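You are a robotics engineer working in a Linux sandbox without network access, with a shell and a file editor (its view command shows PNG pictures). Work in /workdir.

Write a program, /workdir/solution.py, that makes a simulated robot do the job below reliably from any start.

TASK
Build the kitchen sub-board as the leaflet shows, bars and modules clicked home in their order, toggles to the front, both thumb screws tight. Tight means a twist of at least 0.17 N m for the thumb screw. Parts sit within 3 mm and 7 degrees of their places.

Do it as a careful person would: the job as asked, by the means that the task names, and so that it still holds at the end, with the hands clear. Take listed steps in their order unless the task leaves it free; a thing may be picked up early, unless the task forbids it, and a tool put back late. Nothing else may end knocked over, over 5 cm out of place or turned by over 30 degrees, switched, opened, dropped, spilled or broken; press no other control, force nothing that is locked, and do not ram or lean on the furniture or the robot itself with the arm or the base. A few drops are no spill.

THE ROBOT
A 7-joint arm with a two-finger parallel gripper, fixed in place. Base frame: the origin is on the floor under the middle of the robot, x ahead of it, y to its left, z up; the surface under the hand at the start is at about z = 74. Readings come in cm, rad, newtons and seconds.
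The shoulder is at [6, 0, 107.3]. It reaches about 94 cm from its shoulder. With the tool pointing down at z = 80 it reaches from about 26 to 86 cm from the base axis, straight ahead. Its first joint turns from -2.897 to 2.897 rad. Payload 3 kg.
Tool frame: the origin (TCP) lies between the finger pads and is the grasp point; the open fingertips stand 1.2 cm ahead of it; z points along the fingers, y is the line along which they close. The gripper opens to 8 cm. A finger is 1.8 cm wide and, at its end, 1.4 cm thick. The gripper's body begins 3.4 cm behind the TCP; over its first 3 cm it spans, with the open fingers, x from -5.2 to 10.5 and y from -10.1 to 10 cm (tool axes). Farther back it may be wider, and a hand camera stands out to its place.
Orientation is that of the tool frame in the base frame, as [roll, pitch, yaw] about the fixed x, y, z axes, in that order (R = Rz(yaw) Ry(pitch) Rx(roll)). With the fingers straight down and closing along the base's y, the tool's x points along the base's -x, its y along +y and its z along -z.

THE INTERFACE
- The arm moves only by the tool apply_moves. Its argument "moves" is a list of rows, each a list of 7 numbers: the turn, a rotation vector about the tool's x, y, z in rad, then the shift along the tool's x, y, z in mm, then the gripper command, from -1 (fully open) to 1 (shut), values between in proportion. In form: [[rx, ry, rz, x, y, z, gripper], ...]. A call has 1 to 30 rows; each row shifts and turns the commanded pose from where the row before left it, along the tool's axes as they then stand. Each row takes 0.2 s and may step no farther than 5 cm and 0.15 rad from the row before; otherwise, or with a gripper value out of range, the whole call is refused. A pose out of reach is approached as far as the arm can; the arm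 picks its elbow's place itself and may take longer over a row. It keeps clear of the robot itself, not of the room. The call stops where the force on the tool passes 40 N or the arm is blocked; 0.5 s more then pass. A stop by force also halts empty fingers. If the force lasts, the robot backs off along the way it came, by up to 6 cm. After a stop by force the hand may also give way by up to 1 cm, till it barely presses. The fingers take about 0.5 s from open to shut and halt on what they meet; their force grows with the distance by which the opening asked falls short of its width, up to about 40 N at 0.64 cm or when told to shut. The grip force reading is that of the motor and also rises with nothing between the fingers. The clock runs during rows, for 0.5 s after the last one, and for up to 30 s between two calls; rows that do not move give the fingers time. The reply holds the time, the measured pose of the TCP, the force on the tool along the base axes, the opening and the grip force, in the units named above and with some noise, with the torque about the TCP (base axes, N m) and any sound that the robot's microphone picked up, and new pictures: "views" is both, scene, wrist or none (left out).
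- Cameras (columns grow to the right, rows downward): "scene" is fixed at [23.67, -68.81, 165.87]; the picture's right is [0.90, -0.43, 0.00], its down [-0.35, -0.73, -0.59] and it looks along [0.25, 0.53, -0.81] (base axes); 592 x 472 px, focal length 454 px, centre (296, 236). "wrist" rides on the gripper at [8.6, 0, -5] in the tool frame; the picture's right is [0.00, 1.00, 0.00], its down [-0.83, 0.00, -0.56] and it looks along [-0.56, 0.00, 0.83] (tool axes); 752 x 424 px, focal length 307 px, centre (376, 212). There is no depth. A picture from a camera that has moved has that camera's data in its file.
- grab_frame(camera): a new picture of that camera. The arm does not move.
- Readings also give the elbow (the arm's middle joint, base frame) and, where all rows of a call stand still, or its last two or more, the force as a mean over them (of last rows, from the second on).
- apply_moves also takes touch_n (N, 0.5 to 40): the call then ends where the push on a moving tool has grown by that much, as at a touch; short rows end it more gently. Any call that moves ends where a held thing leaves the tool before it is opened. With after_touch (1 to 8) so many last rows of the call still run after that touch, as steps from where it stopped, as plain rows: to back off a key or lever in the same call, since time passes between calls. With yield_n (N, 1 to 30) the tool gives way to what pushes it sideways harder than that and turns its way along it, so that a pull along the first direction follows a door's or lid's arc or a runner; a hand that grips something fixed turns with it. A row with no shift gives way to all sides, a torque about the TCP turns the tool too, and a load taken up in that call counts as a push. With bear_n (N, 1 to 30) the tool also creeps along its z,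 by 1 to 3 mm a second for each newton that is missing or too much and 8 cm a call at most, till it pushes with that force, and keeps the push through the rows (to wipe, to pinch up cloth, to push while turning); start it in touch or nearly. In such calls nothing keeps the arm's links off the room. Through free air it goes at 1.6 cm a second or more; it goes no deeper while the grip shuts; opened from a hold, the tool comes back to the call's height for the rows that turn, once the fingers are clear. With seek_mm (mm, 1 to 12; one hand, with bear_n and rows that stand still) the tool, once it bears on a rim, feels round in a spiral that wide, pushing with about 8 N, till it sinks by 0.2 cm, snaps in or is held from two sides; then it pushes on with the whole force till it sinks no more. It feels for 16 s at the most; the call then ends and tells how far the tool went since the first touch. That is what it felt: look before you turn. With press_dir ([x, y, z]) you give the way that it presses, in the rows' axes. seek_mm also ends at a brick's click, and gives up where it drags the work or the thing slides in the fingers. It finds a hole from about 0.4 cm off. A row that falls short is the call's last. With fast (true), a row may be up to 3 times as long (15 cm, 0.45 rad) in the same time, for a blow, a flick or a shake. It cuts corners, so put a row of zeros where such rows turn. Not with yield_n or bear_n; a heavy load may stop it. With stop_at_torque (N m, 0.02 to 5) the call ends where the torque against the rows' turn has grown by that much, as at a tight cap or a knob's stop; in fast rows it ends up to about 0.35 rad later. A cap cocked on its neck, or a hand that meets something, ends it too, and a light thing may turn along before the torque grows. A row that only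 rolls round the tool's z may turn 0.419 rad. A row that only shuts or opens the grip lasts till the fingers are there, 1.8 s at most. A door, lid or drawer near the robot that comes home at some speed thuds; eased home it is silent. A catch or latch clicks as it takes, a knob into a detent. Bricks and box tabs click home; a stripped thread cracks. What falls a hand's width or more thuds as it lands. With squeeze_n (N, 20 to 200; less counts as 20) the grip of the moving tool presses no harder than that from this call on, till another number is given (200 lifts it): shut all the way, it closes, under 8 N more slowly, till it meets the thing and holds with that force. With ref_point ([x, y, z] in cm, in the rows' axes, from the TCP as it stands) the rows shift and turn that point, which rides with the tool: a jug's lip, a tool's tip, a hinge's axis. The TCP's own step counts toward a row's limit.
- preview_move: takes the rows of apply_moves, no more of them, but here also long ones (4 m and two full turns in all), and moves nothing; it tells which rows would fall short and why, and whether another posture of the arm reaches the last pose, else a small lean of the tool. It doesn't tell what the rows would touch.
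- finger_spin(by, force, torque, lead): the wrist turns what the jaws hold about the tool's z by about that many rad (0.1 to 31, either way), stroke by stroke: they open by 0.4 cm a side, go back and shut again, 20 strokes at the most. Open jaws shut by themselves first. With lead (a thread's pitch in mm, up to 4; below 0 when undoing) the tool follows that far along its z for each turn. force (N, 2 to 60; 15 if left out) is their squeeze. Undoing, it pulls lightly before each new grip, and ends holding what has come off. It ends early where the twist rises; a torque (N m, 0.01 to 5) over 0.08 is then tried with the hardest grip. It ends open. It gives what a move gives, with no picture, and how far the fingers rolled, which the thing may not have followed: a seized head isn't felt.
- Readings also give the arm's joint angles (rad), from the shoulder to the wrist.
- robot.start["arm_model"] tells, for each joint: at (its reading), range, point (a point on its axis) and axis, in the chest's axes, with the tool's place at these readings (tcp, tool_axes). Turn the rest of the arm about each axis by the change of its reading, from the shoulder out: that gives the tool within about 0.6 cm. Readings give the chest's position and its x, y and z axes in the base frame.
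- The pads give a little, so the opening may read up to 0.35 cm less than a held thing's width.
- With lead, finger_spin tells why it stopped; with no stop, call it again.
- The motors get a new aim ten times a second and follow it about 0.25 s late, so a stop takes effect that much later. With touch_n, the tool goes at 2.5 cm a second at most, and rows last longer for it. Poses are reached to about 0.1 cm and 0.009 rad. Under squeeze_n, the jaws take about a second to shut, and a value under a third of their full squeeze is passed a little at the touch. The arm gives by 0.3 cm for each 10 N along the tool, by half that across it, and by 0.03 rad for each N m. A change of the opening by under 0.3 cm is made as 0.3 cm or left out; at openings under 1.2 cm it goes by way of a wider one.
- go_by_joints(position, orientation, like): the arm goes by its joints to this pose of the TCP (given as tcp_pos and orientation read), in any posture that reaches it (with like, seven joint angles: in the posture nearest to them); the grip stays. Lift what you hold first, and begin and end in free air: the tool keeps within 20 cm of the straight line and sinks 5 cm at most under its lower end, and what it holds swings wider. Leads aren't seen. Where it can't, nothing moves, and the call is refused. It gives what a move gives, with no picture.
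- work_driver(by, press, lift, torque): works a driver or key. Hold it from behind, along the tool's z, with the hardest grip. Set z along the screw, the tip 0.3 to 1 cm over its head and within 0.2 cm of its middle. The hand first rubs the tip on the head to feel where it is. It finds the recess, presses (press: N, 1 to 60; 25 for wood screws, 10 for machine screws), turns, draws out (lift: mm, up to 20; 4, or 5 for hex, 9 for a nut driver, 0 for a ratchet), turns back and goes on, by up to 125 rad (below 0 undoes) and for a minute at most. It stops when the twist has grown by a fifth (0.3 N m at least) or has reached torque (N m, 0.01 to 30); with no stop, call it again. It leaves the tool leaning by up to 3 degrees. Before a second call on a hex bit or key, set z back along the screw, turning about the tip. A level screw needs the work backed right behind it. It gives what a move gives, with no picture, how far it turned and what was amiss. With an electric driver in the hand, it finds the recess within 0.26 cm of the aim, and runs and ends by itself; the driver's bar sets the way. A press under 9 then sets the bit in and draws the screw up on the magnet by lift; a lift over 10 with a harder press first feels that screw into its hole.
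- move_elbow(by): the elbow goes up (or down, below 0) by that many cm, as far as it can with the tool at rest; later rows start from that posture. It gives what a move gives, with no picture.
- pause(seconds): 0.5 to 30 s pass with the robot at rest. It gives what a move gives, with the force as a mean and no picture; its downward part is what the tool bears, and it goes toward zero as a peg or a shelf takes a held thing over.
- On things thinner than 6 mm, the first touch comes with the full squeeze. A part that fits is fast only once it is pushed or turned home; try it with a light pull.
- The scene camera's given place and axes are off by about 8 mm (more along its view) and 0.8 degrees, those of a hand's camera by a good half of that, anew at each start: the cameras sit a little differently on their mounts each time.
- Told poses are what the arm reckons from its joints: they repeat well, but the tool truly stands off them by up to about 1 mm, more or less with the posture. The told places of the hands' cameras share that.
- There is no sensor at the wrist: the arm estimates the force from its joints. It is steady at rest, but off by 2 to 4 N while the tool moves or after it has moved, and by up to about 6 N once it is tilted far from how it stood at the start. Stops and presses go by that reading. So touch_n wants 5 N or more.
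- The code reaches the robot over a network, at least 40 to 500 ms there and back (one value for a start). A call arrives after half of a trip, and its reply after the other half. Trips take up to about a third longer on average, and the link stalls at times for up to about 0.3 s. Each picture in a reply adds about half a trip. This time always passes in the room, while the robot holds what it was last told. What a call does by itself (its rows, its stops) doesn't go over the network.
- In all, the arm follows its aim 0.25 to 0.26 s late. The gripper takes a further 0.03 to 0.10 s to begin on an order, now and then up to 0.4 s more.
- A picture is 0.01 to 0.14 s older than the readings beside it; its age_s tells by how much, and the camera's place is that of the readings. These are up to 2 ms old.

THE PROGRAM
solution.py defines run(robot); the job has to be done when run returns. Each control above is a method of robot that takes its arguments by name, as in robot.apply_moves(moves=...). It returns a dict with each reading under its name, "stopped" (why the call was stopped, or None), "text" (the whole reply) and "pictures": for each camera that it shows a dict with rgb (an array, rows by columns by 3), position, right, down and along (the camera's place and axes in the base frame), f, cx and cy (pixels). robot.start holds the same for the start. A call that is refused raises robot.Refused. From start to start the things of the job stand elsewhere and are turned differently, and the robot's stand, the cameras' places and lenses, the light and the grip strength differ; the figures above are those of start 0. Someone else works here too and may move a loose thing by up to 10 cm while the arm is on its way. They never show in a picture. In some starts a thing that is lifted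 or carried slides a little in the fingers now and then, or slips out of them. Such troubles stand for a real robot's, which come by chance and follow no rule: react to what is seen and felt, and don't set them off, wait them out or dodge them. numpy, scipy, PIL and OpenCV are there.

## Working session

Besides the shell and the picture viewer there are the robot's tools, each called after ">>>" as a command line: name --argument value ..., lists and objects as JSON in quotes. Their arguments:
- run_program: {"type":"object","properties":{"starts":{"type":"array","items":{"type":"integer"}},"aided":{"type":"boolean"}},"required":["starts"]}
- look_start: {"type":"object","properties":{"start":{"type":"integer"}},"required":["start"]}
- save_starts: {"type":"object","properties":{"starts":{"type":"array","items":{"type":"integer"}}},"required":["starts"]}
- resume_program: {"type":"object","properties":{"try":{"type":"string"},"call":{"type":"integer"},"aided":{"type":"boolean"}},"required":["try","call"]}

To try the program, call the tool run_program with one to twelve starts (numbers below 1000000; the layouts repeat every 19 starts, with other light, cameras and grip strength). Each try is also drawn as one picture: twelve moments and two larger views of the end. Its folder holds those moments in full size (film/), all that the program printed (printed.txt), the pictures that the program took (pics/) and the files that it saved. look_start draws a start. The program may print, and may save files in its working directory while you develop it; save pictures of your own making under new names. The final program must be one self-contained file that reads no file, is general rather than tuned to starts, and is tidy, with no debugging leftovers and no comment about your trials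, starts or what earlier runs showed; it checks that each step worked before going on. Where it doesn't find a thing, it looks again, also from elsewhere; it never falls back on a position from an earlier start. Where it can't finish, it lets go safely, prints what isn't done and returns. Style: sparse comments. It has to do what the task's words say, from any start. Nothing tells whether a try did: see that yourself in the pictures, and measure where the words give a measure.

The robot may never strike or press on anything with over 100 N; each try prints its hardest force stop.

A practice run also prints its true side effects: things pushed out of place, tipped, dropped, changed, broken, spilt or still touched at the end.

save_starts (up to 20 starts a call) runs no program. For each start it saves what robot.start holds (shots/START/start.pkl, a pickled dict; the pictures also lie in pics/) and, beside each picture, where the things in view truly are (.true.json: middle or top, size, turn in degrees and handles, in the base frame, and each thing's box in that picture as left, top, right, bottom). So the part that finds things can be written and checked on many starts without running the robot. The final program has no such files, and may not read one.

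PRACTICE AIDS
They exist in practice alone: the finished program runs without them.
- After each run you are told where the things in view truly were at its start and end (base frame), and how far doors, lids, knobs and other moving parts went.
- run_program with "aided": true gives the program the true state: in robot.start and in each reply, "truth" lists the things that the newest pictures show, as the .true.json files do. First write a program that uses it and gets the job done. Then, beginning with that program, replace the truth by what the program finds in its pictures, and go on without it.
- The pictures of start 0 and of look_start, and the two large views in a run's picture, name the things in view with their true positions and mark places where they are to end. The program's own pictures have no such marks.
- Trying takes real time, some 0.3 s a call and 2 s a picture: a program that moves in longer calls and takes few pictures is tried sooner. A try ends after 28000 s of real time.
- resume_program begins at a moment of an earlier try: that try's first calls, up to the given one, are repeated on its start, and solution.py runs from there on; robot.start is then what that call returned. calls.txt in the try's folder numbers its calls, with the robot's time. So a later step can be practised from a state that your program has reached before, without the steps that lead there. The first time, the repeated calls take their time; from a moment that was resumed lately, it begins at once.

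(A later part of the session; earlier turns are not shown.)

```bash
cd /workdir/dev; cat a_geom.py b_parts.py
```

```text
"""Builds the kitchen sub-board. Lengths are in cm; poses are 4 x 4 matrices in the base frame."""
import collections
import contextlib
import functools
import itertools

import cv2
import numpy as np
from scipy import ndimage
from scipy.spatial.transform import Rotation

TABLE = 74.0
X, Y, Z = np.eye(3)
WOOD, WHITE, BLACK, RED, ORANGE, YELLOW, GREEN, BLUE, PURPLE, METAL, OTHER = range(11)


class Trouble(Exception):
    """A step did not work."""


# ---------------------------------------------------------------- geometry

def unit(v):
    return np.asarray(v, float) / np.linalg.norm(v)


def rot(vector):
    return Rotation.from_rotvec(vector).as_matrix()


def rotvec(R):
    return Rotation.from_matrix(R).as_rotvec()


def pose(p=(0, 0, 0), R=None):
    T = np.eye(4)
    T[:3, 3] = p
    if R is not None:
        T[:3, :3] = R
    return T


def flat(x, y, z, yaw=0.0):
    return pose((x, y, z), rot(Z * yaw))


def inv(T):
    return pose(-T[:3, :3].T @ T[:3, 3], T[:3, :3].T)


def squared(T):
    """The pose without the rounding errors that products heap up."""
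    return pose(T[:3, 3], rot(rotvec(T[:3, :3])))


def upright(up):
    """The least turn that makes this direction point up."""
    axis = np.cross(up, Z)
    return rot((unit(axis) if np.linalg.norm(axis) > 1e-6 else X) * np.arccos(np.clip(up[2], -1, 1)))


def carry(T, points):
    return np.asarray(points) @ T[:3, :3].T + T[:3, 3]


def shifted(T, by):
    return pose(T[:3, 3] + by, T[:3, :3])


def turned(T, vector, about):
    return pose(about) @ pose(R=rot(vector)) @ pose(-np.asarray(about)) @ T


def angle_between(A, B):
    return np.arccos(np.clip((np.trace(A[:3, :3].T @ B[:3, :3]) - 1) / 2, -1, 1))


def heading(v):
    return np.arctan2(v[1], v[0])


def wrap(a):
    return (a + np.pi) % (2 * np.pi) - np.pi


CORNERS = np.array(list(itertools.product((0, 1), repeat=3)), float)


class Shape:
    """Boxes (x0, x1, y0, y1, z0, z1, colour), upright rounds (x, y, r, z0, z1, colour) and painted marks."""

    def __init__(self, boxes=(), rounds=(), marks=()):
        cubes = list(boxes) + [(x - r, x + r, y - r, y + r, a, b, c) for x, y, r, a, b, c in rounds] + list(marks)
        table = np.array(cubes, float)
        spans = np.sort(table[:, :6].reshape(-1, 3, 2), axis=2)
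        self.lo, self.hi = spans[..., 0], spans[..., 1]
        self.colour = table[:, 6].astype(int)
        self.solids = len(boxes) + len(rounds)
        self.round = np.zeros(len(table), bool)
        self.round[len(boxes):self.solids] = True
        self.low, self.high = self.lo[:self.solids].min(0), self.hi[:self.solids].max(0)
        self.middle = (self.low + self.high) / 2
        self.radius = np.linalg.norm(self.high - self.low) / 2
        self.corners = self.low + CORNERS * (self.high - self.low)
        self._edges = None

    def lowest(self, T):
        half, up = (self.hi - self.lo)[:self.solids] / 2, np.abs(T[2, :3])
        drop = np.where(self.round[:self.solids], half[:, 0] * np.hypot(*up[:2]) + half[:, 2] * up[2], half @ up)
        return (carry(T, self.lo[:self.solids] + half)[:, 2] - drop).min()

    def colour_at(self, points):
        found = np.full(len(points), -1)
        for lo, hi, colour, is_round in zip(self.lo, self.hi, self.colour, self.round):
            inside = ((points > lo) & (points < hi)).all(1)
            if is_round:
                inside &= np.linalg.norm(points[:, :2] - (lo + hi)[:2] / 2, axis=1) < (hi[0] - lo[0]) / 2
            found[inside] = colour
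        return found

    def cast(self, origin, rays):
        """Depth and colour of the first surface on each ray."""
        rays = np.where(np.abs(rays) < 1e-9, 1e-9, rays)
        slope = np.ascontiguousarray((1 / rays).T)
        depth, colour = np.full(len(rays), np.inf), np.full(len(rays), -1)
        for lo, hi, paint, is_round in zip(self.lo - origin, self.hi - origin, self.colour, self.round):
            a, b = lo[:, None] * slope, hi[:, None] * slope
            near, far = np.minimum(a, b), np.maximum(a, b)
            if is_round:
                centre, square = (lo + hi)[:2] / 2, (rays[:, :2] ** 2).sum(1)
                mid = rays[:, :2] @ centre / square
                half = mid ** 2 - (centre @ centre - (hi[0] - lo[0]) ** 2 / 4) / square
                half = np.sign(half) * np.sqrt(np.abs(half))
                near[:2], far[:2] = mid - half, mid + half
            near, far = near.max(0), far.min(0)
            hit = (near < far) & (near > 0) & (near < depth)
            depth[hit], colour[hit] = near[hit], paint
        return depth, colour

    def edges(self, eye):
        """Points on the outer edges, and on the outlines of rounds as seen from `eye`, with their directions."""
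        step = np.clip(self.radius / 25, 0.12, 0.4)
        if self._edges is None:
            self._edges = self.trace_edges(step)
        points, along = self._edges
        for lo, hi in zip(self.lo[self.round], self.hi[self.round]):
            centre, r = (lo + hi)[:2] / 2, (hi - lo)[0] / 2
            aside = np.arccos(r / max(r, np.linalg.norm(eye[:2] - centre)))
            outline = [(*(centre + r * np.array([np.cos(a), np.sin(a)])), z) for z in np.arange(lo[2] + 0.1, hi[2], step)
                       for a in heading(eye[:2] - centre) + np.array([-aside, aside])]
            if outline:
                points, along = np.vstack([points, outline]), np.vstack([along, np.tile(Z, (len(outline), 1))])
        return points, along

    def trace_edges(self, step):
        owner, share, along, side = [], [], [], []
        for k, size in enumerate(self.hi - self.lo):
            if self.round[k]:
                turn = np.linspace(0, 2 * np.pi, max(12, int(np.pi * size[0] / step)), endpoint=False)
                radial = np.c_[np.cos(turn), np.sin(turn), 0 * turn]
                lines = [((radial + (1, 1, 2 * level)) / 2, np.cross(Z, radial), radial) for level in (0, 1)]
            else:
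                lines = []
                for axis in np.flatnonzero(size > 0.25):
                    n = max(2, int(size[axis] / step))
                    for corner in CORNERS[CORNERS[:, axis] == 0]:
                        u = corner + np.eye(3)[axis] * ((np.arange(n) + 0.5) / n)[:, None]
                        lines.append((u, np.tile(np.eye(3)[axis], (n, 1)), np.tile(np.eye(3)[axis - 1], (n, 1))))
            for u, direction, across in lines:
                owner += [k] * len(u)
                share.append(u), along.append(direction), side.append(across)
        owner, share, along, side = np.array(owner), np.vstack(share), np.vstack(along), np.vstack(side)
        points = self.lo[owner] + share * (self.hi - self.lo)[owner]
        third = np.cross(along, side)
        around = np.array([self.colour_at(points + 0.004 * (a * side + b * third))
                           for a, b in itertools.product((-1, 1), repeat=2)])
        filled = (around >= 0).sum(0)
        two_colours = np.where(around < 0, 99, around).min(0) != around.max(0)
        painted = owner >= self.solids
        keep = np.flatnonzero(np.where(painted, filled == 1, (filled % 2 == 1) | ((filled == 2) & two_colours)))
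        keep = keep[np.unique(np.round(points[keep] / step * 1.5), axis=0, return_index=True)[1]]
        return points[keep], along[keep]


# ---------------------------------------------------------------- the parts
# Each part's frame: origin under its middle, x along the rail, y to the back, z up.

def both(make):
    return [item for s in (-1, 1) for item in make(s)]


def module_shape(w, colour, socket):
    boxes = both(lambda s: [(-w, w, 1.79 * s, 4.09 * s, 0, 0.5, WHITE)])
    marks = [(-0.4, 0.4, -4.13, -4.09, 0.95, 1.85, ORANGE)]
    if socket:
        boxes += [(-w, w, -4.09, 4.09, 0.5, 3.02, WHITE)]
        boxes += both(lambda s: [(-w, w, 2.28 * s, 4.09 * s, 3.02, 4.39, WHITE)])
    else:
        boxes += [(-w, w, -4.09, 4.09, 0.5, 4.39, WHITE), (-w, w, -2.24, 2.24, 4.39, 6.59, WHITE)]
    if colour is not None:
        boxes += [(0.34 - w, w - 0.34, -1.67, -0.93, 6.59, 7.37, colour)]
        marks += [(0.12 - w, w - 0.12, -2.09, 0.7, 6.59, 6.61, colour)]
    return Shape(boxes, marks=marks)


PEGS = [(-5.5, 5.84), (5.19, 5.84)]
HOLES = (-2.8, 2.8)
POSTS = [(-12.0, -6.2), (12.0, 6.2)]
NOTCHES = [(-5.5, -8.15), (5.5, -8.15), (-5.5, 8.15), (5.5, 8.15)]
FLOOR, RAIL_SEAT, WALL_TOP, FIN_TOP = 1.6, 1.82, 4.18, 2.8


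def case_shape():
    boxes = [(-15, 15, -9.75, 9.75, 0, 1.12, OTHER), (-13.5, 13.5, -8.3, 8.3, 1.12, FLOOR, WHITE),
             (-11.13, 11.13, -1.7, 1.7, 2.22, 2.32, WHITE), (-10.8, 10.8, -3.6, -2.41, FLOOR, 1.75, ORANGE)]
    boxes += both(lambda s: [(13.2 * s, 13.5 * s, -8.3, 8.3, FLOOR, WALL_TOP, WHITE),
                             (-13.5, 13.5, 8 * s, 8.3 * s, FLOOR, 2.08, WHITE)])
    boxes += both(lambda s: [(a, b, 8 * s, 8.3 * s, 2.08, WALL_TOP, WHITE)
                             for a, b in ((-13.5, -6.635), (-4.365, 4.365), (6.635, 13.5))])
    boxes += [(x - 0.085, x + 0.085, -3.4, -2.6, 1.75, FIN_TOP - 0.02, ORANGE) for x in np.arange(-9.9, 10, 1.8)]
    rounds = [(x, y, 0.68, FLOOR, 6.38, WHITE) for x, y in POSTS] + [(x, y, 0.24, 6.38, 6.39, BLACK) for x, y in POSTS]
    rounds += both(lambda s: [(x + 2.8 * s, y, 0.25, FLOOR, FLOOR + 0.75, WHITE) for x, y in PEGS])
    marks = [(x - 2, x + 2, y - 0.4, y + 0.4, FLOOR, FLOOR + 0.01, colour)
             for (x, y), colour in zip(PEGS, (BLUE, GREEN))]
    return Shape(boxes, rounds, marks)


def cover_shape():
    boxes = both(lambda s: [(-13.5, 13.5, 2.32 * s, 8.3 * s, 2.42, 2.48, WHITE),
                            (10.85 * s, 13.5 * s, -2.32, 2.32, 2.42, 2.48, WHITE),
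                            (-13.5, 13.5, 8 * s, 8.3 * s, 0, 2.42, WHITE),
                            (13.2 * s, 13.5 * s, -8, 8, 0, 2.42, WHITE),
                            (-2.96, 2.96, 5.13 * s, 5.85 * s, 2.48, 3.85, WHITE)])
    return Shape(boxes, [(x, y, 0.29, 2.48, 2.49, BLACK) for x, y in POSTS])


class Kind:
    """A type of part. `ups` are its own directions that may point up when it rests. `same` are turns that
    leave it as it was, `alike` a half turn that only its marks give away. `pinches` are boxes that the
    fingers may take along an axis; `perch` is its height in a holder."""

    def __init__(self, name, shape, count=1, ups=(Z,), same=(), alike=None, pinches=(), perch=None):
        self.name, self.shape, self.count, self.pinches, self.perch = name, shape, count, pinches, perch
        self.ups = [unit(up) for up in ups]
        self.same = [np.eye(4)] + [turned(np.eye(4), turn, shape.middle) for turn in same]
        self.alike = None if alike is None else turned(np.eye(4), alike * np.pi, shape.middle)

    def resting(self, up):
        """Its pose on the plane z = 0 with that side up and its middle over the origin."""
        R = upright(up)
        middle = R @ self.shape.middle
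        return pose((-middle[0], -middle[1], -self.shape.lowest(pose(R=R))), R)

    def rests(self):
        return ([pose(Z * self.perch)] if self.perch else []) + [self.resting(up) for up in self.ups]


class Thing:
    """Something in the room; `merit` tells how well the pictures showed it when it was found."""

    def __init__(self, kind, T, merit=0.0):
        self.kind, self.shape, self.T, self.merit = kind, kind.shape, T, min(merit, 0.6)
        self.fitted = False
        self.facing_known = kind.alike is None

    @property
    def middle(self):
        return carry(self.T, self.shape.middle)

    @property
    def body(self):
        return self.shape, self.T


def module(name, units, colour=None, count=1, socket=False):
    w = 0.9 * units - 0.03
    if socket:
        pinches = both(lambda s: [(-w, w, 2.28 * s, 4.09 * s, 3.02, 4.39, 1)])
        pinches += [(-w, w, -4.09, 4.09, 0.5, 3.02, axis) for axis in (0, 2)]
    else:
        pinches = [(-w, w, -2.24, 2.24, 4.39, 6.59, 1)] + [(-w, w, -2.24, 2.24, 0.5, 6.59, axis) for axis in (0, 2)]
    plain = colour is None
    return Kind(name, module_shape(w, colour, socket), count, (Z, X, -X, Y, -Y) + (-Z,) * plain,
                alike=Z if plain else None, pinches=pinches)


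def bar(name, colour):
    brass = (-3.79, 3.79, -0.41, 0.41, 1.79, 2.36)
    shape = Shape([(-3.99, 3.99, -0.69, 0.69, 0, 1.79, colour), brass + (YELLOW,)], marks=[brass[:4] + (2.36, 2.37, METAL)])
    pinches = [(-3.99, 3.99, -0.69, 0.69, 0, 1.79, 1), brass + (1,), brass[:4] + (0, 2.36, 2)]
    return Kind(name, shape, 1, (Z, Y, X, -Z), HALF_TURN, pinches=pinches)


def whole(x, y, z, axes):
    return [(-x, x, -y, y, 0, z, axis) for axis in axes]


HALF_TURN = [Z * np.pi]
CASE = Kind('case', case_shape())
LEAFLET = Kind('leaflet', Shape([(-21, 21, -14.85, 14.85, 0, 0.15, WHITE)]), ups=[(0, 0.866, 0.5)])
LEGEND = Kind('picture of the finished row', Shape(
    [(0.55 * k - 3.3, 0.55 * k - 2.75, -0.47, 0.47, 0, 0.15, colour) for k, colour in enumerate(
        (RED, RED, BLACK, BLACK, ORANGE, PURPLE, YELLOW, BLUE, YELLOW, BLUE, GREEN))]), ups=LEAFLET.ups)
BLOCK = Kind('screw block', Shape([(-4.85, 4.85, -1.6, 1.6, 0, 1.98, WOOD)],
                                  [(x, 0, 0.26, 1.98, 1.99, BLACK) for x in HOLES]), same=HALF_TURN)
COVER = Kind('cover', cover_shape(), same=HALF_TURN,
             pinches=[(-2.96, 2.96, -5.85, -5.13, 2.48, 3.85, 1)])
GROMMET = Kind('grommet', Shape(both(lambda s: [(-1.43, 1.43, 0.2 * s, 0.49 * s, 0, 2.47, BLACK)])
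                                + [(-1.09, 1.09, -0.2, 0.2, 0.38, 2.47, BLACK)]),
               4, (Z, Y, X, -Z), HALF_TURN, pinches=whole(1.43, 0.49, 2.47, (1, 0, 2)))
NEUTRAL, EARTH = bar('neutral bar', BLUE), bar('earth bar', GREEN)
MAIN, SAFETY = module('main switch', 2, RED), module('safety switch', 2, BLACK)
CARRIER, BLANK = module('surge carrier', 1, socket=True), module('blank module', 1)
C32, C20 = module('32 A breaker', 1, PURPLE), module('20 A breaker', 1, YELLOW, 2)
C16, C10 = module('16 A breaker', 1, BLUE, 2), module('10 A breaker', 1, GREEN)
CARTRIDGE = Kind('surge cartridge', Shape([(-0.84, 0.84, -2.24, 2.24, 0, 3.57, ORANGE)],
                                          marks=[(-0.5, 0.5, -0.4, 0.4, 3.57, 3.59, GREEN)]),
                 1, (Z, X, Y, -Z), HALF_TURN, Y, whole(0.84, 2.24, 3.57, (1, 0, 2)))
SCREW = Kind('thumb screw', Shape(rounds=[(0, 0, 1.22, 1.6, 2.6, BLACK), (0, 0, 0.55, 1.2, 1.6, BLACK),
                                          (0, 0, 0.2, 0, 1.2, WHITE)]),
             2, (Z, -Z, (1.6, 0, 1.02), X), [Z * k * np.pi / 6 for k in range(1, 12)],
             pinches=[(-0.3, 0.3, -1.22, 1.22, 1.6, 2.6, 1), (-0.1, 0.1, -0.2, 0.2, 0, 1.2, 1)], perch=0.8)
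LOOSE = [COVER, MAIN, C32, C20, C16, C10, SAFETY, CARTRIDGE, NEUTRAL, EARTH, BLANK, CARRIER, GROMMET, SCREW]

# How a part goes in: the height at which it enters its guides, the height that shows it is in them, how far it keeps
# off its neighbour till then, the push (N) while it is held, the most that the hand may lean, whether it clicks,
# and where the fingertips can press it home.
Fit = collections.namedtuple('Fit', 'entry inside aside force lean clicks spot')
FITS = {GROMMET: Fit(2.54, 1.0, 0, 15, 0.1, False, (0, 0, 2.47)), COVER: Fit(1.85, 0.6, 0, 8, 0.6, False, (0, 3.6, 2.48)),
        SCREW: Fit(1.2, 0.68, 0, 6, 0.63, False, None), CARRIER: Fit(0.98, 0.35, 0.4, 28, 0.1, True, (0.35, 0, 3.02)),
        CARTRIDGE: Fit(1.37, 0.9, 0.4, 28, 0.1, True, (0.35, 0, 3.57)),
        **dict.fromkeys((NEUTRAL, EARTH), Fit(0.75, 0.4, 0, 8, 0.1, True, (0, 0, 2.37))),
        **dict.fromkeys((MAIN, SAFETY, C32, C20, C16, C10, BLANK), Fit(0.98, 0.35, 0.4, 28, 0.1, True, (0.3, 0.9, 6.6)))}


class Step:
    """A place in the case's frame, with the thing that fills it and how the work on it has gone."""

    def __init__(self, kind, place):
        self.kind, self.place, self.thing = kind, place, None
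        self.felt_home, self.presses, self.moves = False, 0, 0

    @property
    def done(self):
        return self.thing is not None and self.thing.fitted


def leaflet_steps():
    """What goes where, in the leaflet's order."""
    steps = [(GROMMET, pose((x, y, 1.64))) for x, y in NOTCHES]
    steps += [(kind, pose((x, y, FLOOR))) for kind, (x, y) in zip((NEUTRAL, EARTH), PEGS)]
    left = -10.8
    for kind in (MAIN, SAFETY, CARRIER, C32, C20, C16, C20, C16, C10, BLANK):
        half = kind.shape.high[0] + 0.03
        steps.append((kind, pose((left + half, 0, RAIL_SEAT))))
        if kind is CARRIER:
            steps.append((CARTRIDGE, pose((left + half, 0, RAIL_SEAT + 3.02))))
        left += 2 * half
    steps += [(COVER, pose((0, 0, WALL_TOP)))] + [(SCREW, pose((x, y, 5.46))) for x, y in POSTS]
    return [Step(*step) for step in steps]
```

```bash
cd /workdir/dev; cat e_arm.py g_job.py i_main.py
```

```text
# ---------------------------------------------------------------- room for the hand

class Blocks:
    """Oriented boxes, each with the thing it belongs to."""

    def __init__(self, bodies, owners=None):
        parts = [(carry(T, (s.lo + s.hi)[:s.solids] / 2), np.tile(T[:3, :3], (s.solids, 1, 1)),
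                  (s.hi - s.lo)[:s.solids] / 2) for s, T in bodies]
        self.centre, self.axes, self.half = (np.concatenate(k) for k in zip(*parts))
        self.owners = [o for (s, _), o in zip(bodies, owners or bodies) for _ in range(s.solids)]

    def placed(self, poses):
        poses = np.asarray(poses).reshape(-1, 4, 4)
        axes = poses[:, None, :3, :3] @ self.axes
        centre = self.centre @ poses[:, :3, :3].transpose(0, 2, 1) + poses[:, None, :3, 3]
        return centre, axes, (np.abs(axes) @ self.half[..., None])[..., 0]

    def heights(self, poses):
        centre, _, extent = self.placed(poses)
        return (centre - extent)[..., 2] - TABLE

    def gaps(self, poses, other, horizon=2.0):
        """For each pose of these boxes, the gap to each of the other boxes (at most `horizon`)."""
        centre, axes, extent = self.placed(poses)
        other_extent = other.placed(np.eye(4))[2][0]
        out = np.full((len(centre), len(other.centre)), horizon)
        near = np.flatnonzero(((other.centre + other_extent > (centre - extent).min((0, 1)) - horizon)
                               & (other.centre - other_extent < (centre + extent).max((0, 1)) + horizon)).all(1))
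        close = np.ones(centre.shape[:2] + near.shape, bool)
        for a in range(3):
            close &= (np.abs(centre[..., a, None] - other.centre[near, a])
                      < extent[..., a, None] + other_extent[near, a] + horizon)
        k, i, j = np.nonzero(close)
        j = near[j]
        R = axes[k, i].transpose(0, 2, 1) @ other.axes[j]
        t = np.einsum('nab,na->nb', axes[k, i], other.centre[j] - centre[k, i])
        a, b, spread = self.half[i], other.half[j], np.abs(R)
        gap = np.maximum((np.abs(t) - a - np.einsum('nab,nb->na', spread, b)).max(1, initial=-99),
                         (np.abs(np.einsum('nab,na->nb', R, t)) - b - np.einsum('nab,na->nb', spread, a)).max(1, initial=-99))
        for m, n in itertools.product(range(3), repeat=2):
            m1, m2, n1, n2 = (m + 1) % 3, (m + 2) % 3, (n + 1) % 3, (n + 2) % 3
            length = np.hypot(R[:, m1, n], R[:, m2, n])
            apart = (np.abs(t[:, m2] * R[:, m1, n] - t[:, m1] * R[:, m2, n]) - a[:, m1] * spread[:, m2, n]
                     - a[:, m2] * spread[:, m1, n] - b[:, n1] * spread[:, m, n2] - b[:, n2] * spread[:, m, n1])
            gap = np.maximum(gap, np.where(length > 0.05, apart / np.maximum(length, 0.05), -99))
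        np.minimum.at(out, (k, j), gap)
        return out

    def distances(self, points):
        local = np.einsum('jab,nja->njb', self.axes, points[:, None] - self.centre)
        return np.linalg.norm(np.maximum(np.abs(local) - self.half, 0), axis=2)


def finger_shape(opening, closed=None):
    """The fingers at that opening, or all the room they sweep as they shut to `closed`."""
    outer, inner = opening / 2, (opening if closed is None else closed) / 2
    return Shape(both(lambda s: [(-0.9, 0.9, inner * s, (outer + 1.42) * s, -0.75, 1.2, OTHER),
                                 (-1.0, 1.0, inner * s, (outer + 2.0) * s, -1.8, -0.75, OTHER),
                                 (-1.05, 1.05, inner * s, (outer + 2.65) * s, -3.5, -1.8, OTHER)]))


CAMERA = squared(pose((8.6, 0, -5), np.array([[0, -0.8272, -0.5619], [1, 0, 0], [0, -0.5619, 0.8272]])))
PALM = [(Shape([(-2.3, 2.3, -10.2, 10.1, -5.2, -3.4, OTHER), (-3.2, 3.2, -10.4, 10.2, -13, -5.2, OTHER),
                (-5.2, 0, -1.7, 1.7, -8.3, -4.3, OTHER), (2.5, 8, -0.7, 0.7, -10.2, -6.3, OTHER),
                (-4.6, 4.6, -9, 9, -16, -11, OTHER), (-5.2, 5.2, -5.2, 5.2, -28, -16, OTHER)]), np.eye(4)),
        (Shape([(-1.6, 1.6, -1.4, 1.4, -1.4, 1.4, OTHER)]), pose((8.75, 0, -6.3), CAMERA[:3, :3]))]


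def hand_blocks(opening, closed=None):
    return Blocks([(finger_shape(opening, closed), np.eye(4))] + PALM)


# ---------------------------------------------------------------- the arm

class Kinematics:
    def __init__(self, start):
        model = start['arm_model']
        chest = pose(start['chest position'], np.array(start['chest axes'], float).T)
        self.zero, self.limits = np.array(model['at']), np.array(model['range'])
        self.points = carry(chest, model['point'])
        self.axes = np.array([unit(chest[:3, :3] @ axis) for axis in model['axis']])
        self.tool = squared(chest @ pose(model['tcp'], np.array(model['tool_axes']).T))
        self.shoulder = self.points[0]

    def forward(self, q):
        """Tool poses, and a point and the axis of each joint, for rows of joint angles."""
        R, p = np.tile(np.eye(3), (len(q), 1, 1)), np.zeros((len(q), 3))
        points, axes = [], []
        for angle, point, axis in zip((q - self.zero).T, self.points, self.axes):
            points.append(R @ point + p), axes.append(R @ axis)
            R = R @ rot(angle[:, None] * axis)
            p = points[-1] - R @ point
        T = np.tile(np.eye(4), (len(q), 1, 1))
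        T[:, :3, :3], T[:, :3, 3] = R, p
        return T @ self.tool, np.stack(points, 1), np.stack(axes, 1)

    def solve(self, goals, seeds, rounds=40):
        """Joint angles for the goals, and how easily each is reached (below 0: not at all)."""
        goals, q = np.asarray(goals), np.array(seeds, float)
        freedom = np.array([1, 1, 0.3, 1, 1, 1, 1])
        for k in range(rounds + 1):
            T, points, axes = self.forward(q)
            error = np.c_[(goals - T)[:, :3, 3] / 40, rotvec(goals[:, :3, :3] @ T[:, :3, :3].transpose(0, 2, 1))]
            size = np.linalg.norm(error, axis=1)
            if k == rounds or size.max() < 2e-4:
                break
            J = np.concatenate([np.cross(axes, T[:, None, :3, 3] - points) / 40, axes], 2) * freedom[:, None]
            square = J.transpose(0, 2, 1) @ J + (2e-4 + 0.05 * size ** 2)[:, None, None] * np.eye(6)
            step = freedom * (J @ np.linalg.solve(square, error[..., None]))[..., 0]
            q += step / np.maximum(1, np.abs(step).max(1) / 0.4)[:, None]
            q = np.clip(q, self.limits[:, 0], self.limits[:, 1])
            q[:, 3] = np.maximum(q[:, 3], 0.5)
        ease = np.minimum(q - self.limits[:, 0], self.limits[:, 1] - q)
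        ease[:, 3] = np.minimum(ease[:, 3], q[:, 3] - 0.5)
        return q, np.where(size < 2e-3, ease.min(1), -1.0)

    def postures(self, goals):
        """The same, from the arm's usual elbow-up posture."""
        goals = np.asarray(goals).reshape(-1, 4, 4)
        wrist = goals[:, :3, 3] - 21 * goals[:, :3, 2] - self.shoulder
        azimuth = np.arctan2(wrist[:, 1], wrist[:, 0])
        axis = np.cross(goals[:, :3, 2], -Z)
        lean = np.arccos(np.clip(-goals[:, 2, 2], -1, 1))
        level = rot(axis / (np.linalg.norm(axis, axis=1)[:, None] + 1e-9) * lean[:, None]) @ goals[:, :3, :3]
        seeds = np.tile([0, 0.3, 0, 1.9, 0, 0.95, 0], (len(goals), 1))
        centre = self.limits[6].mean()
        seeds[:, 0] = azimuth
        seeds[:, 6] = centre + wrap(azimuth - np.arctan2(-level[:, 1, 0], -level[:, 0, 0]) - centre)
        return self.solve(goals, seeds)

    def limbs(self, q):
        """Points along the forearm."""
        points = self.forward(q)[1]
        return np.stack([points[:, 3] + (points[:, 4] - points[:, 3]) * k for k in (0, 0.4, 0.7, 1)], 1)


def between(A, B, share):
    return pose(A[:3, 3] + share * (B - A)[:3, 3], A[:3, :3] @ rot(share * rotvec(A[:3, :3].T @ B[:3, :3])))


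def line(A, B, step=4.5, turn=0.14):
    n = max(1, int(np.ceil(max(np.linalg.norm((B - A)[:3, 3]) / step, angle_between(A, B) / turn))))
    return [between(A, B, (k + 1) / n) for k in range(n)]


GIVE = 0.02


class Arm:
    """The robot's controls in terms of poses. `aim` is the commanded pose, `T` the measured one.
    While it holds something, the opening stays over `least`."""

    def __init__(self, robot):
        self.robot = robot
        self.model = Kinematics(robot.start)
        self.mount = np.eye(4)
        self.asked, self.least, self.clicks = 8.0, 0.0, 0
        self.read(robot.start)
        self.aim = self.T

    def read(self, reply):
        self.reply = reply
        self.T = pose(reply['tcp_pos'], Rotation.from_euler('xyz', reply['orientation']).as_matrix())
        self.q, self.force = np.array(reply['joint angles']), np.array(reply['wrist_force'])
        self.width, self.stopped = reply['grip_width'], reply['stopped'] or ''
        self.clicks += any(sound in str(reply.get('heard')) for sound in ('snap', 'click'))
        if reply.get('heard'): note('heard', reply['heard'])  # dev

    def send(self, poses, **options):
        rows, last = [], self.aim
        for T in poses:
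            step = inv(last) @ T
            rows.append([float(v) for v in (*rotvec(step[:3, :3]), *(10 * step[:3, 3]), 1 - self.asked / 4)])
            last = T
        first = self.aim
        self.read(self.robot.apply_moves(moves=rows, **options))
        text = self.reply['text']
        if "on the row's line" in text:
            self.aim = min((between(a, b, share) for a, b in zip([first] + poses, poses) for share in np.linspace(0, 1, 9)),
                           key=lambda T: np.linalg.norm((T - self.T)[:3, 3]) + 5 * angle_between(T, self.T))
        elif self.stopped or 'out of reach' in text:
            self.aim = self.T
        elif 'bear_n' in options:
            self.aim = shifted(last, Z * ((self.T - last)[2, 3] - GIVE * options['bear_n']))
        else:
            self.aim = last
        if self.least and (self.width < self.least or 'left the tool' in text):
            self.least = 0.0
            raise Trouble('it slipped out of the fingers')
        return not self.stopped and 'out of reach' not in text

    def follow(self, poses, step=4.5, turn=0.14, **options):
        """Moves through the poses; False if something stopped it."""
        rows = []
        for T in poses:
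            rows += line(rows[-1] if rows else self.aim, T, step, turn)
        return all(self.send(rows[k:k + 30], **options) for k in range(0, len(rows), 30))

    def error(self, T):
        """Shift and turn from the measured pose to `T`."""
        return (T - self.T)[:3, 3], rotvec(T[:3, :3] @ self.T[:3, :3].T)

    def at(self, T, distance, angle):
        return np.linalg.norm(self.error(T)[0]) < distance and angle_between(T, self.T) < angle

    def nudge(self, by, **options):
        return self.follow([shifted(self.aim, by)], **options)

    def settle(self, T, within=0.035):
        """Corrects the aim until the measured pose is `T`."""
        for _ in range(5):
            shift, turn = self.error(T)
            if max(np.linalg.norm(shift[:2]), abs(shift[2]) / 3, 5 * np.linalg.norm(turn)) < within:
                break
            gain = 0.6 if np.linalg.norm(shift) < 0.15 else 0.9 if np.linalg.norm(shift) < 0.6 else 1
            aim = pose(self.aim[:3, 3] + gain * shift, rot(gain * turn) @ self.aim[:3, :3])
            if not self.follow([aim, aim], step=0.3, turn=0.03, touch_n=15):
                break

    def bear(self, force, rows=8, by=(0, 0, 0), **options):
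        """Pushes straight down, while it shifts `by` that much."""
        poses = [shifted(self.aim, np.multiply(by, (k + 1) / rows)) for k in range(rows)]
        self.send(poses, bear_n=force, press_dir=[float(v) for v in -self.aim[2, :3]], **options)

    def jaws(self, opening, **options):
        self.asked = float(np.clip(opening, 0, 8))
        self.send([self.aim] * 2, **options)

    def lift_elbow(self, slack):
        """Brings the elbow back up if it has sunk by more than `slack` from its usual place."""
        usual = self.model.forward(self.model.postures(self.T)[0])[1][0, 3, 2]
        if self.reply['elbow'][2] > usual - slack:
            return
        before = self.q.copy(), self.reply['elbow'], self.reply['time_s']  # dev
        self.read(self.robot.move_elbow(by=15))
        note('  elbow', before[0], self.q, before[1], self.reply['elbow'], usual)  # dev

    def spin(self, **options):
        self.least = 0.0
        self.read(self.robot.finger_spin(**options))
        self.aim, self.asked = self.T, self.width
        return self.reply.get('fingers rolled', 0.0)

    def look(self):
        self.send([self.aim] * 2, views='wrist')
        view = View(self.reply['pictures']['wrist'], self.mount, self.T)
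        view.opening = self.width
        view.hide_fingers(0.15 if self.mount[:3, 3].any() else 0.7)
        return view


def aim_camera(target, distance, azimuth, elevation, raised=0.12):
    """The tool pose whose camera looks at the target, which then shows a little above the picture's middle."""
    along = np.array([np.cos(azimuth) * np.cos(elevation), np.sin(azimuth) * np.cos(elevation), -np.sin(elevation)])
    right = np.array([-np.sin(azimuth), np.cos(azimuth), 0])
    axes = np.array([right, np.cross(along, right), along]).T
    return pose(target + distance * (raised * axes[:, 1] - along), axes) @ inv(CAMERA)


# ---------------------------------------------------------------- knowing the bench

# Where the camera looks in the case's frame (x, y), from which side and how steeply (degrees), and from how far.
HIGH_VIEWS = [(0, 3, 90, 75), (20, 0, 90, 75), (38, 0, 90, 75), (27, 0, 160, 60), (0, 5, 160, 55), (-24, 5, 160, 55),
              (-44, 5, 160, 62), (-42, 2, 90, 75), (-22, 2, 90, 75), (-38, 5, 30, 80), (-24, 5, 20, 58),
              (0, 5, 20, 55), (27, 0, 20, 62), (-26, -5, -70, 65)]
AFIELD = [(0, 0), (-28, 0), (28, 0), (-48, 5), (-15, -18), (15, -18), (-15, 22), (15, 22), (-40, 22), (45, 10)]
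CLOSE_VIEWS = [(0, -1, 90, 60, 22), (-3, -3, 170, 55, 24), (0, -3, 90, 85, 26), (3, -3, 10, 55, 24), (0, -2, 90, 42, 30)]
SURE = 0.42


class Bench:
    """The arm, what is known of the things around it, and the ways to get about and look."""

    def __init__(self, robot):
        self.arm = Arm(robot)
        self.things = []
        self.planner = Planner(self.arm.model, self.things)
        self.case = self.held = self.hold = None
        self.cruise = CRUISE
        self.hints = collections.defaultdict(list)

    def scene(self, *apart):
        return [thing.body for thing in self.things if thing not in apart]

    def loose(self, *kinds):
        return [thing for thing in self.things if thing.kind in (kinds or LOOSE) and not thing.fitted]

    def missing(self, kind):
        return kind.count - sum(thing.kind is kind for thing in self.things)

    def move_case(self, change):
        for thing in self.things:
            if thing.fitted:
                thing.T = squared(change @ thing.T)

    # ------------------------------------------------------------ getting about

    def load(self):
        """The hand and what it holds."""
        bodies = [(finger_shape(max(self.arm.width, self.arm.asked)), np.eye(4))] + PALM
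        return Blocks(bodies + ([(self.held.shape, self.hold)] if self.held else []))

    def raised(self, T, height=0.0):
        return shifted(T, Z * max(0.0, max(height, self.cruise) - self.load().heights(T).min()))

    def route(self, stops, height):
        """Poses that lead by the joints from over here to over the last stop; None if that way is not free."""
        model = self.arm.model
        here, stops = self.raised(self.arm.aim, height), [self.raised(T, height) for T in stops]
        q, ease = model.postures(stops)
        if ease.min() < 0.03:
            return None
        q = np.vstack([model.solve([here], [self.arm.q])[0], q])
        q = np.vstack([np.linspace(a, b, int(np.abs(b - a).max() / 0.08) + 2)[1:] for a, b in zip(q, q[1:])])
        path = [here] + [self.raised(T, height) for T in model.forward(q)[0][:-1]] + stops[-1:]
        room = self.load().gaps(path, self.planner.obstacles(self.held), 2).min(1)
        forearm = self.planner.forearm_room(q)
        free = room.min() > min(1.2, max(room[[0, -1]].min() - 0.2, 0.1)) and forearm.min() > min(1, forearm[0] - 0.5)
        return path if free else None

    def way(self, goal):
        middle = between(self.arm.aim, goal, 0.5)
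        inward = unit((self.arm.model.shoulder - middle[:3, 3]) * (1, 1, 0))
        routes = (self.route([shifted(middle, via * inward)] * (via > 0) + [goal], height)
                  for height, via in itertools.product((CRUISE, 14, 18, 23, 29), (0, 8, 16)))
        return next((path for path in routes if path), None)

    def travel(self, goal):
        """Goes up, across and down to a pose."""
        arm, path = self.arm, self.way(goal)
        if not path:
            raise Trouble('there is no free way')
        for leg in (path[:1], path[1:], [goal]):
            if any(np.abs(T - arm.aim).max() > 0.01 for T in leg) and not arm.follow(leg) and arm.stopped:
                raise Trouble('the arm was stopped on its way')
            arm.lift_elbow(8 if self.held else 3)
        if arm.at(goal, 8, 0.6) and not arm.at(goal, 0.3, 0.025):
            note('  short', *arm.error(goal), arm.q, arm.model.postures(goal)[1], 'out of reach' in arm.reply['text'])  # dev
            arm.lift_elbow(1)
            arm.aim = arm.T
            arm.follow([goal], touch_n=15)
        if not arm.at(goal, 1.5, 0.1):
            raise Trouble('the arm fell short')

    # ------------------------------------------------------------ looking round

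    def within_reach(self, T):
        for _ in range(12):
            if self.arm.model.postures(T)[1][0] > 0.12:
                return T
            outward = (T[:3, 3] - self.arm.model.shoulder) * (1, 1, 0)
            T = shifted(T, unit(outward) * (2 if np.linalg.norm(outward) < 50 else -2))
        return None

    def glance(self, point, azimuth, elevation, distance, height=CRUISE + 1):
        """A list of the picture of a point from that side, taken from farther off if need be; empty if there is no room."""
        for extra in (0, 6, 14):
            T = self.within_reach(self.raised(aim_camera(point, distance + extra, azimuth, elevation), height))
            if T is not None and self.load().gaps(T, self.planner.obstacles(), 3).min() > 2.5 and self.way(T):
                self.travel(T)
                return [self.arm.look()]
        return []

    def tour(self, stations, skew=0):
        views = []
        for x, y, side, steep, *distance in stations:
            side, steep = heading(self.case.T[:, 0]) + np.radians(side + 15 * skew), np.radians(steep)
            if distance:
                views += self.glance(carry(self.case.T, (x, y, 2)), side, steep, distance[0])
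            else:
                views += self.glance(carry(self.case.T, (x, y, 0)), side, steep, 38 / np.sin(steep), 30.3)
        return views

    def circle(self, point):
        """Pictures of a spot from all round."""
        outward, views = heading(point - self.arm.model.shoulder), []
        for side, steep in ((-125, 62), (-65, 56), (0, 62), (0, 84), (65, 56), (125, 62)):
            views += self.glance(point, outward + np.radians(side), np.radians(steep), 28)
        return views

    def find_case(self, skew):
        """Finds the case roughly: at first in the scene picture, else from high above the table."""
        arm = self.arm
        arm.follow([self.raised(arm.aim, 32)])
        views = [] if skew else [View(arm.robot.start['pictures']['scene'], np.eye(4))]
        for azimuth in np.array([0, 0.7, 1.4, 0.35, -0.7, -1.4, -0.35]) * skew if skew else ():
            arm.follow([self.raised(aim_camera(rot(Z * azimuth) @ (62, 0, TABLE), 48, azimuth, 1.1), 32)])
            views.append(arm.look())
        guesses = Plan(views, pose((35, 10, TABLE)), (70, 85), 0.4).guesses(CASE, np.eye(4), 1)
        if not guesses:
            raise Trouble('the case is not in sight')
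        T = guesses[0][1]
        self.case = Thing(CASE, refine(CASE.shape, T, views_of(views, T[:3, 3], 1), reaches=(5, 3, 2))[0])
        self.case.fitted = True
        self.things.append(self.case)

    def survey(self, skew):
        """Finds the case, the leaflet and the parts, and the hand camera's true place on the way."""
        arm = self.arm
        self.find_case(skew)
        case, high = self.case, self.tour(HIGH_VIEWS, skew)
        far = views_of(high, case.T[:3, 3], 5)
        guesses = Plan(far, case.T, (22, 18), 0.3).guesses(CASE, np.eye(4), 1)
        case.T = calibrate(guesses[0][1] if guesses else case.T, far, arm.mount, (10, 7, 4, 2))[0]
        leaflet, support = find_leaflet(case.T, high)
        if support < 0.4:
            raise Trouble('the leaflet is not in sight')
        self.things.append(Thing(LEAFLET, leaflet))
        close = self.tour(CLOSE_VIEWS, skew)
        case.T = calibrate(case.T, far + close, arm.mount, (5, 3, 1.5))[0]
        align_pads(high, arm.mount)
        case.T, support = calibrate(case.T, far + close, arm.mount, (3, 1.5), 1e-4)
        note('case', support, case.T[:3, 3], arm.mount[:3, 3], len(high), len(close))  # dev
        if support < 0.45:
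            raise Trouble('the case could not be measured')
        for view in high + close:
            view.hide_fingers(0.15)
        plan = self.whole_plan(high + close)
        self.planner.spots = plan.spots()
        self.look_for(plan)
        self.find_block(plan.views)
        note('found', len(self.things), np.array([t.merit for t in self.things]))  # dev

    def whole_plan(self, views):
        return Plan(views, self.case.T @ pose((-5, 3, 0)), (70, 36), 0.2)

    def look_for(self, plan):
        """Looks for the missing parts on the table."""
        off = ~ndimage.binary_dilation(plan.table(), iterations=8)
        for kind in filter(self.missing, LOOSE):
            for merit, T in search(kind, plan, self.scene(), self.missing(kind), off):
                self.add(kind, T, merit, plan.views)

    def find_block(self, views):
        screws = [t for t in self.loose(SCREW) if len(views_of(views, t.middle, 3)) == 3]
        T, merit = block_under([t.T for t in screws if t.shape.lowest(t.T) > TABLE + 0.4], views, self.scene())
        for screw in screws:
            if T is None or merit < 0.3:
                merit, T = search_anyhow(BLOCK, views_of(views, screw.middle, 6), self.scene(), screw.middle, 16)
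        if T is not None and merit >= 0.3:
            self.add(BLOCK, T, merit, views)

    def add(self, kind, T, merit, views):
        if kind.alike is not None:
            T = facing(kind, T, views, self.scene())[0]
        self.things.append(Thing(kind, T, merit))
        if len(views) < 10 or kind is BLOCK: note('add', kind.name, merit, self.things[-1].middle, T[2, :3])  # dev

    def forget(self, thing):
        """Drops a thing from what is known, and keeps its pose as a hint for the next search."""
        self.things.remove(thing)
        self.hints[thing.kind].append(thing.T)
        thing.fitted = False

    def review(self, views, point=None):
        """Checks the loose things around a point (or all) against the pictures, and looks for the missing ones there.
        Gives the finds that are too doubtful to be taken for true."""
        for thing in self.loose(*LOOSE, BLOCK):
            close = point is None or np.linalg.norm(thing.middle - point) < 16 + thing.shape.radius / 2
            if close and len(views_of(views, thing.middle, 3)) == 3:
                merit, T = appraise(thing.kind, thing.T, views, self.scene(thing))
                if merit > max(0.27, 0.7 * thing.merit):
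                    thing.T = T
                else:
                    note('doubt', thing.kind.name, merit, thing.merit)  # dev
                    self.forget(thing)
        known = list(self.things)
        self.look_for(self.whole_plan(views) if point is None else Plan(views, pose((*point[:2], TABLE)), (26, 26), 0.2))
        doubtful = [thing for thing in self.loose() if thing not in known and thing.merit < 0.55]
        self.things[:] = [thing for thing in self.things if thing not in doubtful]
        for kind in LOOSE if point is not None else ():
            for _ in range(self.missing(kind)):
                starts = self.hints[kind][-3:] + [thing.T for thing in doubtful if thing.kind is kind]
                merit, T = search_anyhow(kind, views, self.scene(), point, starts=starts)
                if merit > SURE:
                    self.add(kind, T, merit, views)
                elif merit > 0.28:
                    doubtful.append(Thing(kind, T, merit))
        if self.missing(BLOCK):
            self.find_block(views)
        return doubtful

    def take_stock(self, point):
        """Finds out how things lie around a point, and looks farther afield while any are missing."""
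        def remoteness(spot):
            return np.linalg.norm(spot - point)

        spots = [np.array([*point[:2], TABLE + 2]), None]
        spots += sorted((carry(self.case.T, (x, y, 2)) for x, y in AFIELD), key=remoteness)
        # What is unaccounted for may stand on top of other things.
        self.cruise, doubtful, followed = CRUISE + 7.5, [], []
        while spots:
            spot = spots.pop(0)
            views = self.tour(HIGH_VIEWS) if spot is None else self.circle(spot)
            stock_dump(self, views, point if spot is None else spot)  # dev
            doubtful += self.review(views, spot) if len(views) > 2 else []
            if not any(map(self.missing, LOOSE)):
                break
            followed += [spot] * (spot is not None)
            leads = [thing for thing in doubtful if self.missing(thing.kind) and thing.merit > 0.36
                     and all(np.linalg.norm(thing.middle - other) > 9 for other in followed)]
            spots[:0] = [max(leads, key=lambda thing: thing.merit).middle] if leads else []
        for thing in sorted(doubtful, key=lambda thing: -thing.merit):
            tried = sum(near(thing.kind, thing.T, T, 1.5, 0.5) for T in self.hints[thing.kind])
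            if self.missing(thing.kind) and tried < 2 and not overlaps(*thing.body, [t.body for t in self.loose()]):
                note('add doubtful', thing.kind.name, thing.merit, thing.middle)  # dev
                self.things.append(thing)
        self.cruise = CRUISE

    def inspect(self):
        """Checks from several sides that all fitted parts are still in their places."""
        views = self.tour(CLOSE_VIEWS)
        stock_dump(self, views, self.case.middle)  # dev
        for thing in [t for t in self.things if t.fitted and t is not self.case]:
            others = self.scene(thing)
            merit, T = appraise(thing.kind, thing.T, views, others, SNUG)
            note('  inspect', thing.kind.name, merit, 10 * (inv(thing.T) @ T)[:3, 3])  # dev
            if merit < 0.2 or not near(thing.kind, T, thing.T, 0.28, 0.1):
                better, T = search_anyhow(thing.kind, views, others, thing.middle, 12, [thing.T])
                if merit < 0.06 or (better > merit + 0.15 and not near(thing.kind, T, thing.T, 0.28, 0.1)):
                    self.forget(thing)
                    self.take_stock(thing.middle)
                    return False
        return True


def run(robot):
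    job = Job(robot)
    try:
        job.prepare()
        job.build()
    except job.mishaps as trouble:
        print('Stopped: %s.' % trouble)
    job.retire()
    left = [step.kind.name for step in job.steps if not step.done]
    print('Not done: %s.' % ', '.join(left) if left else 'The sub-board is built.')
```

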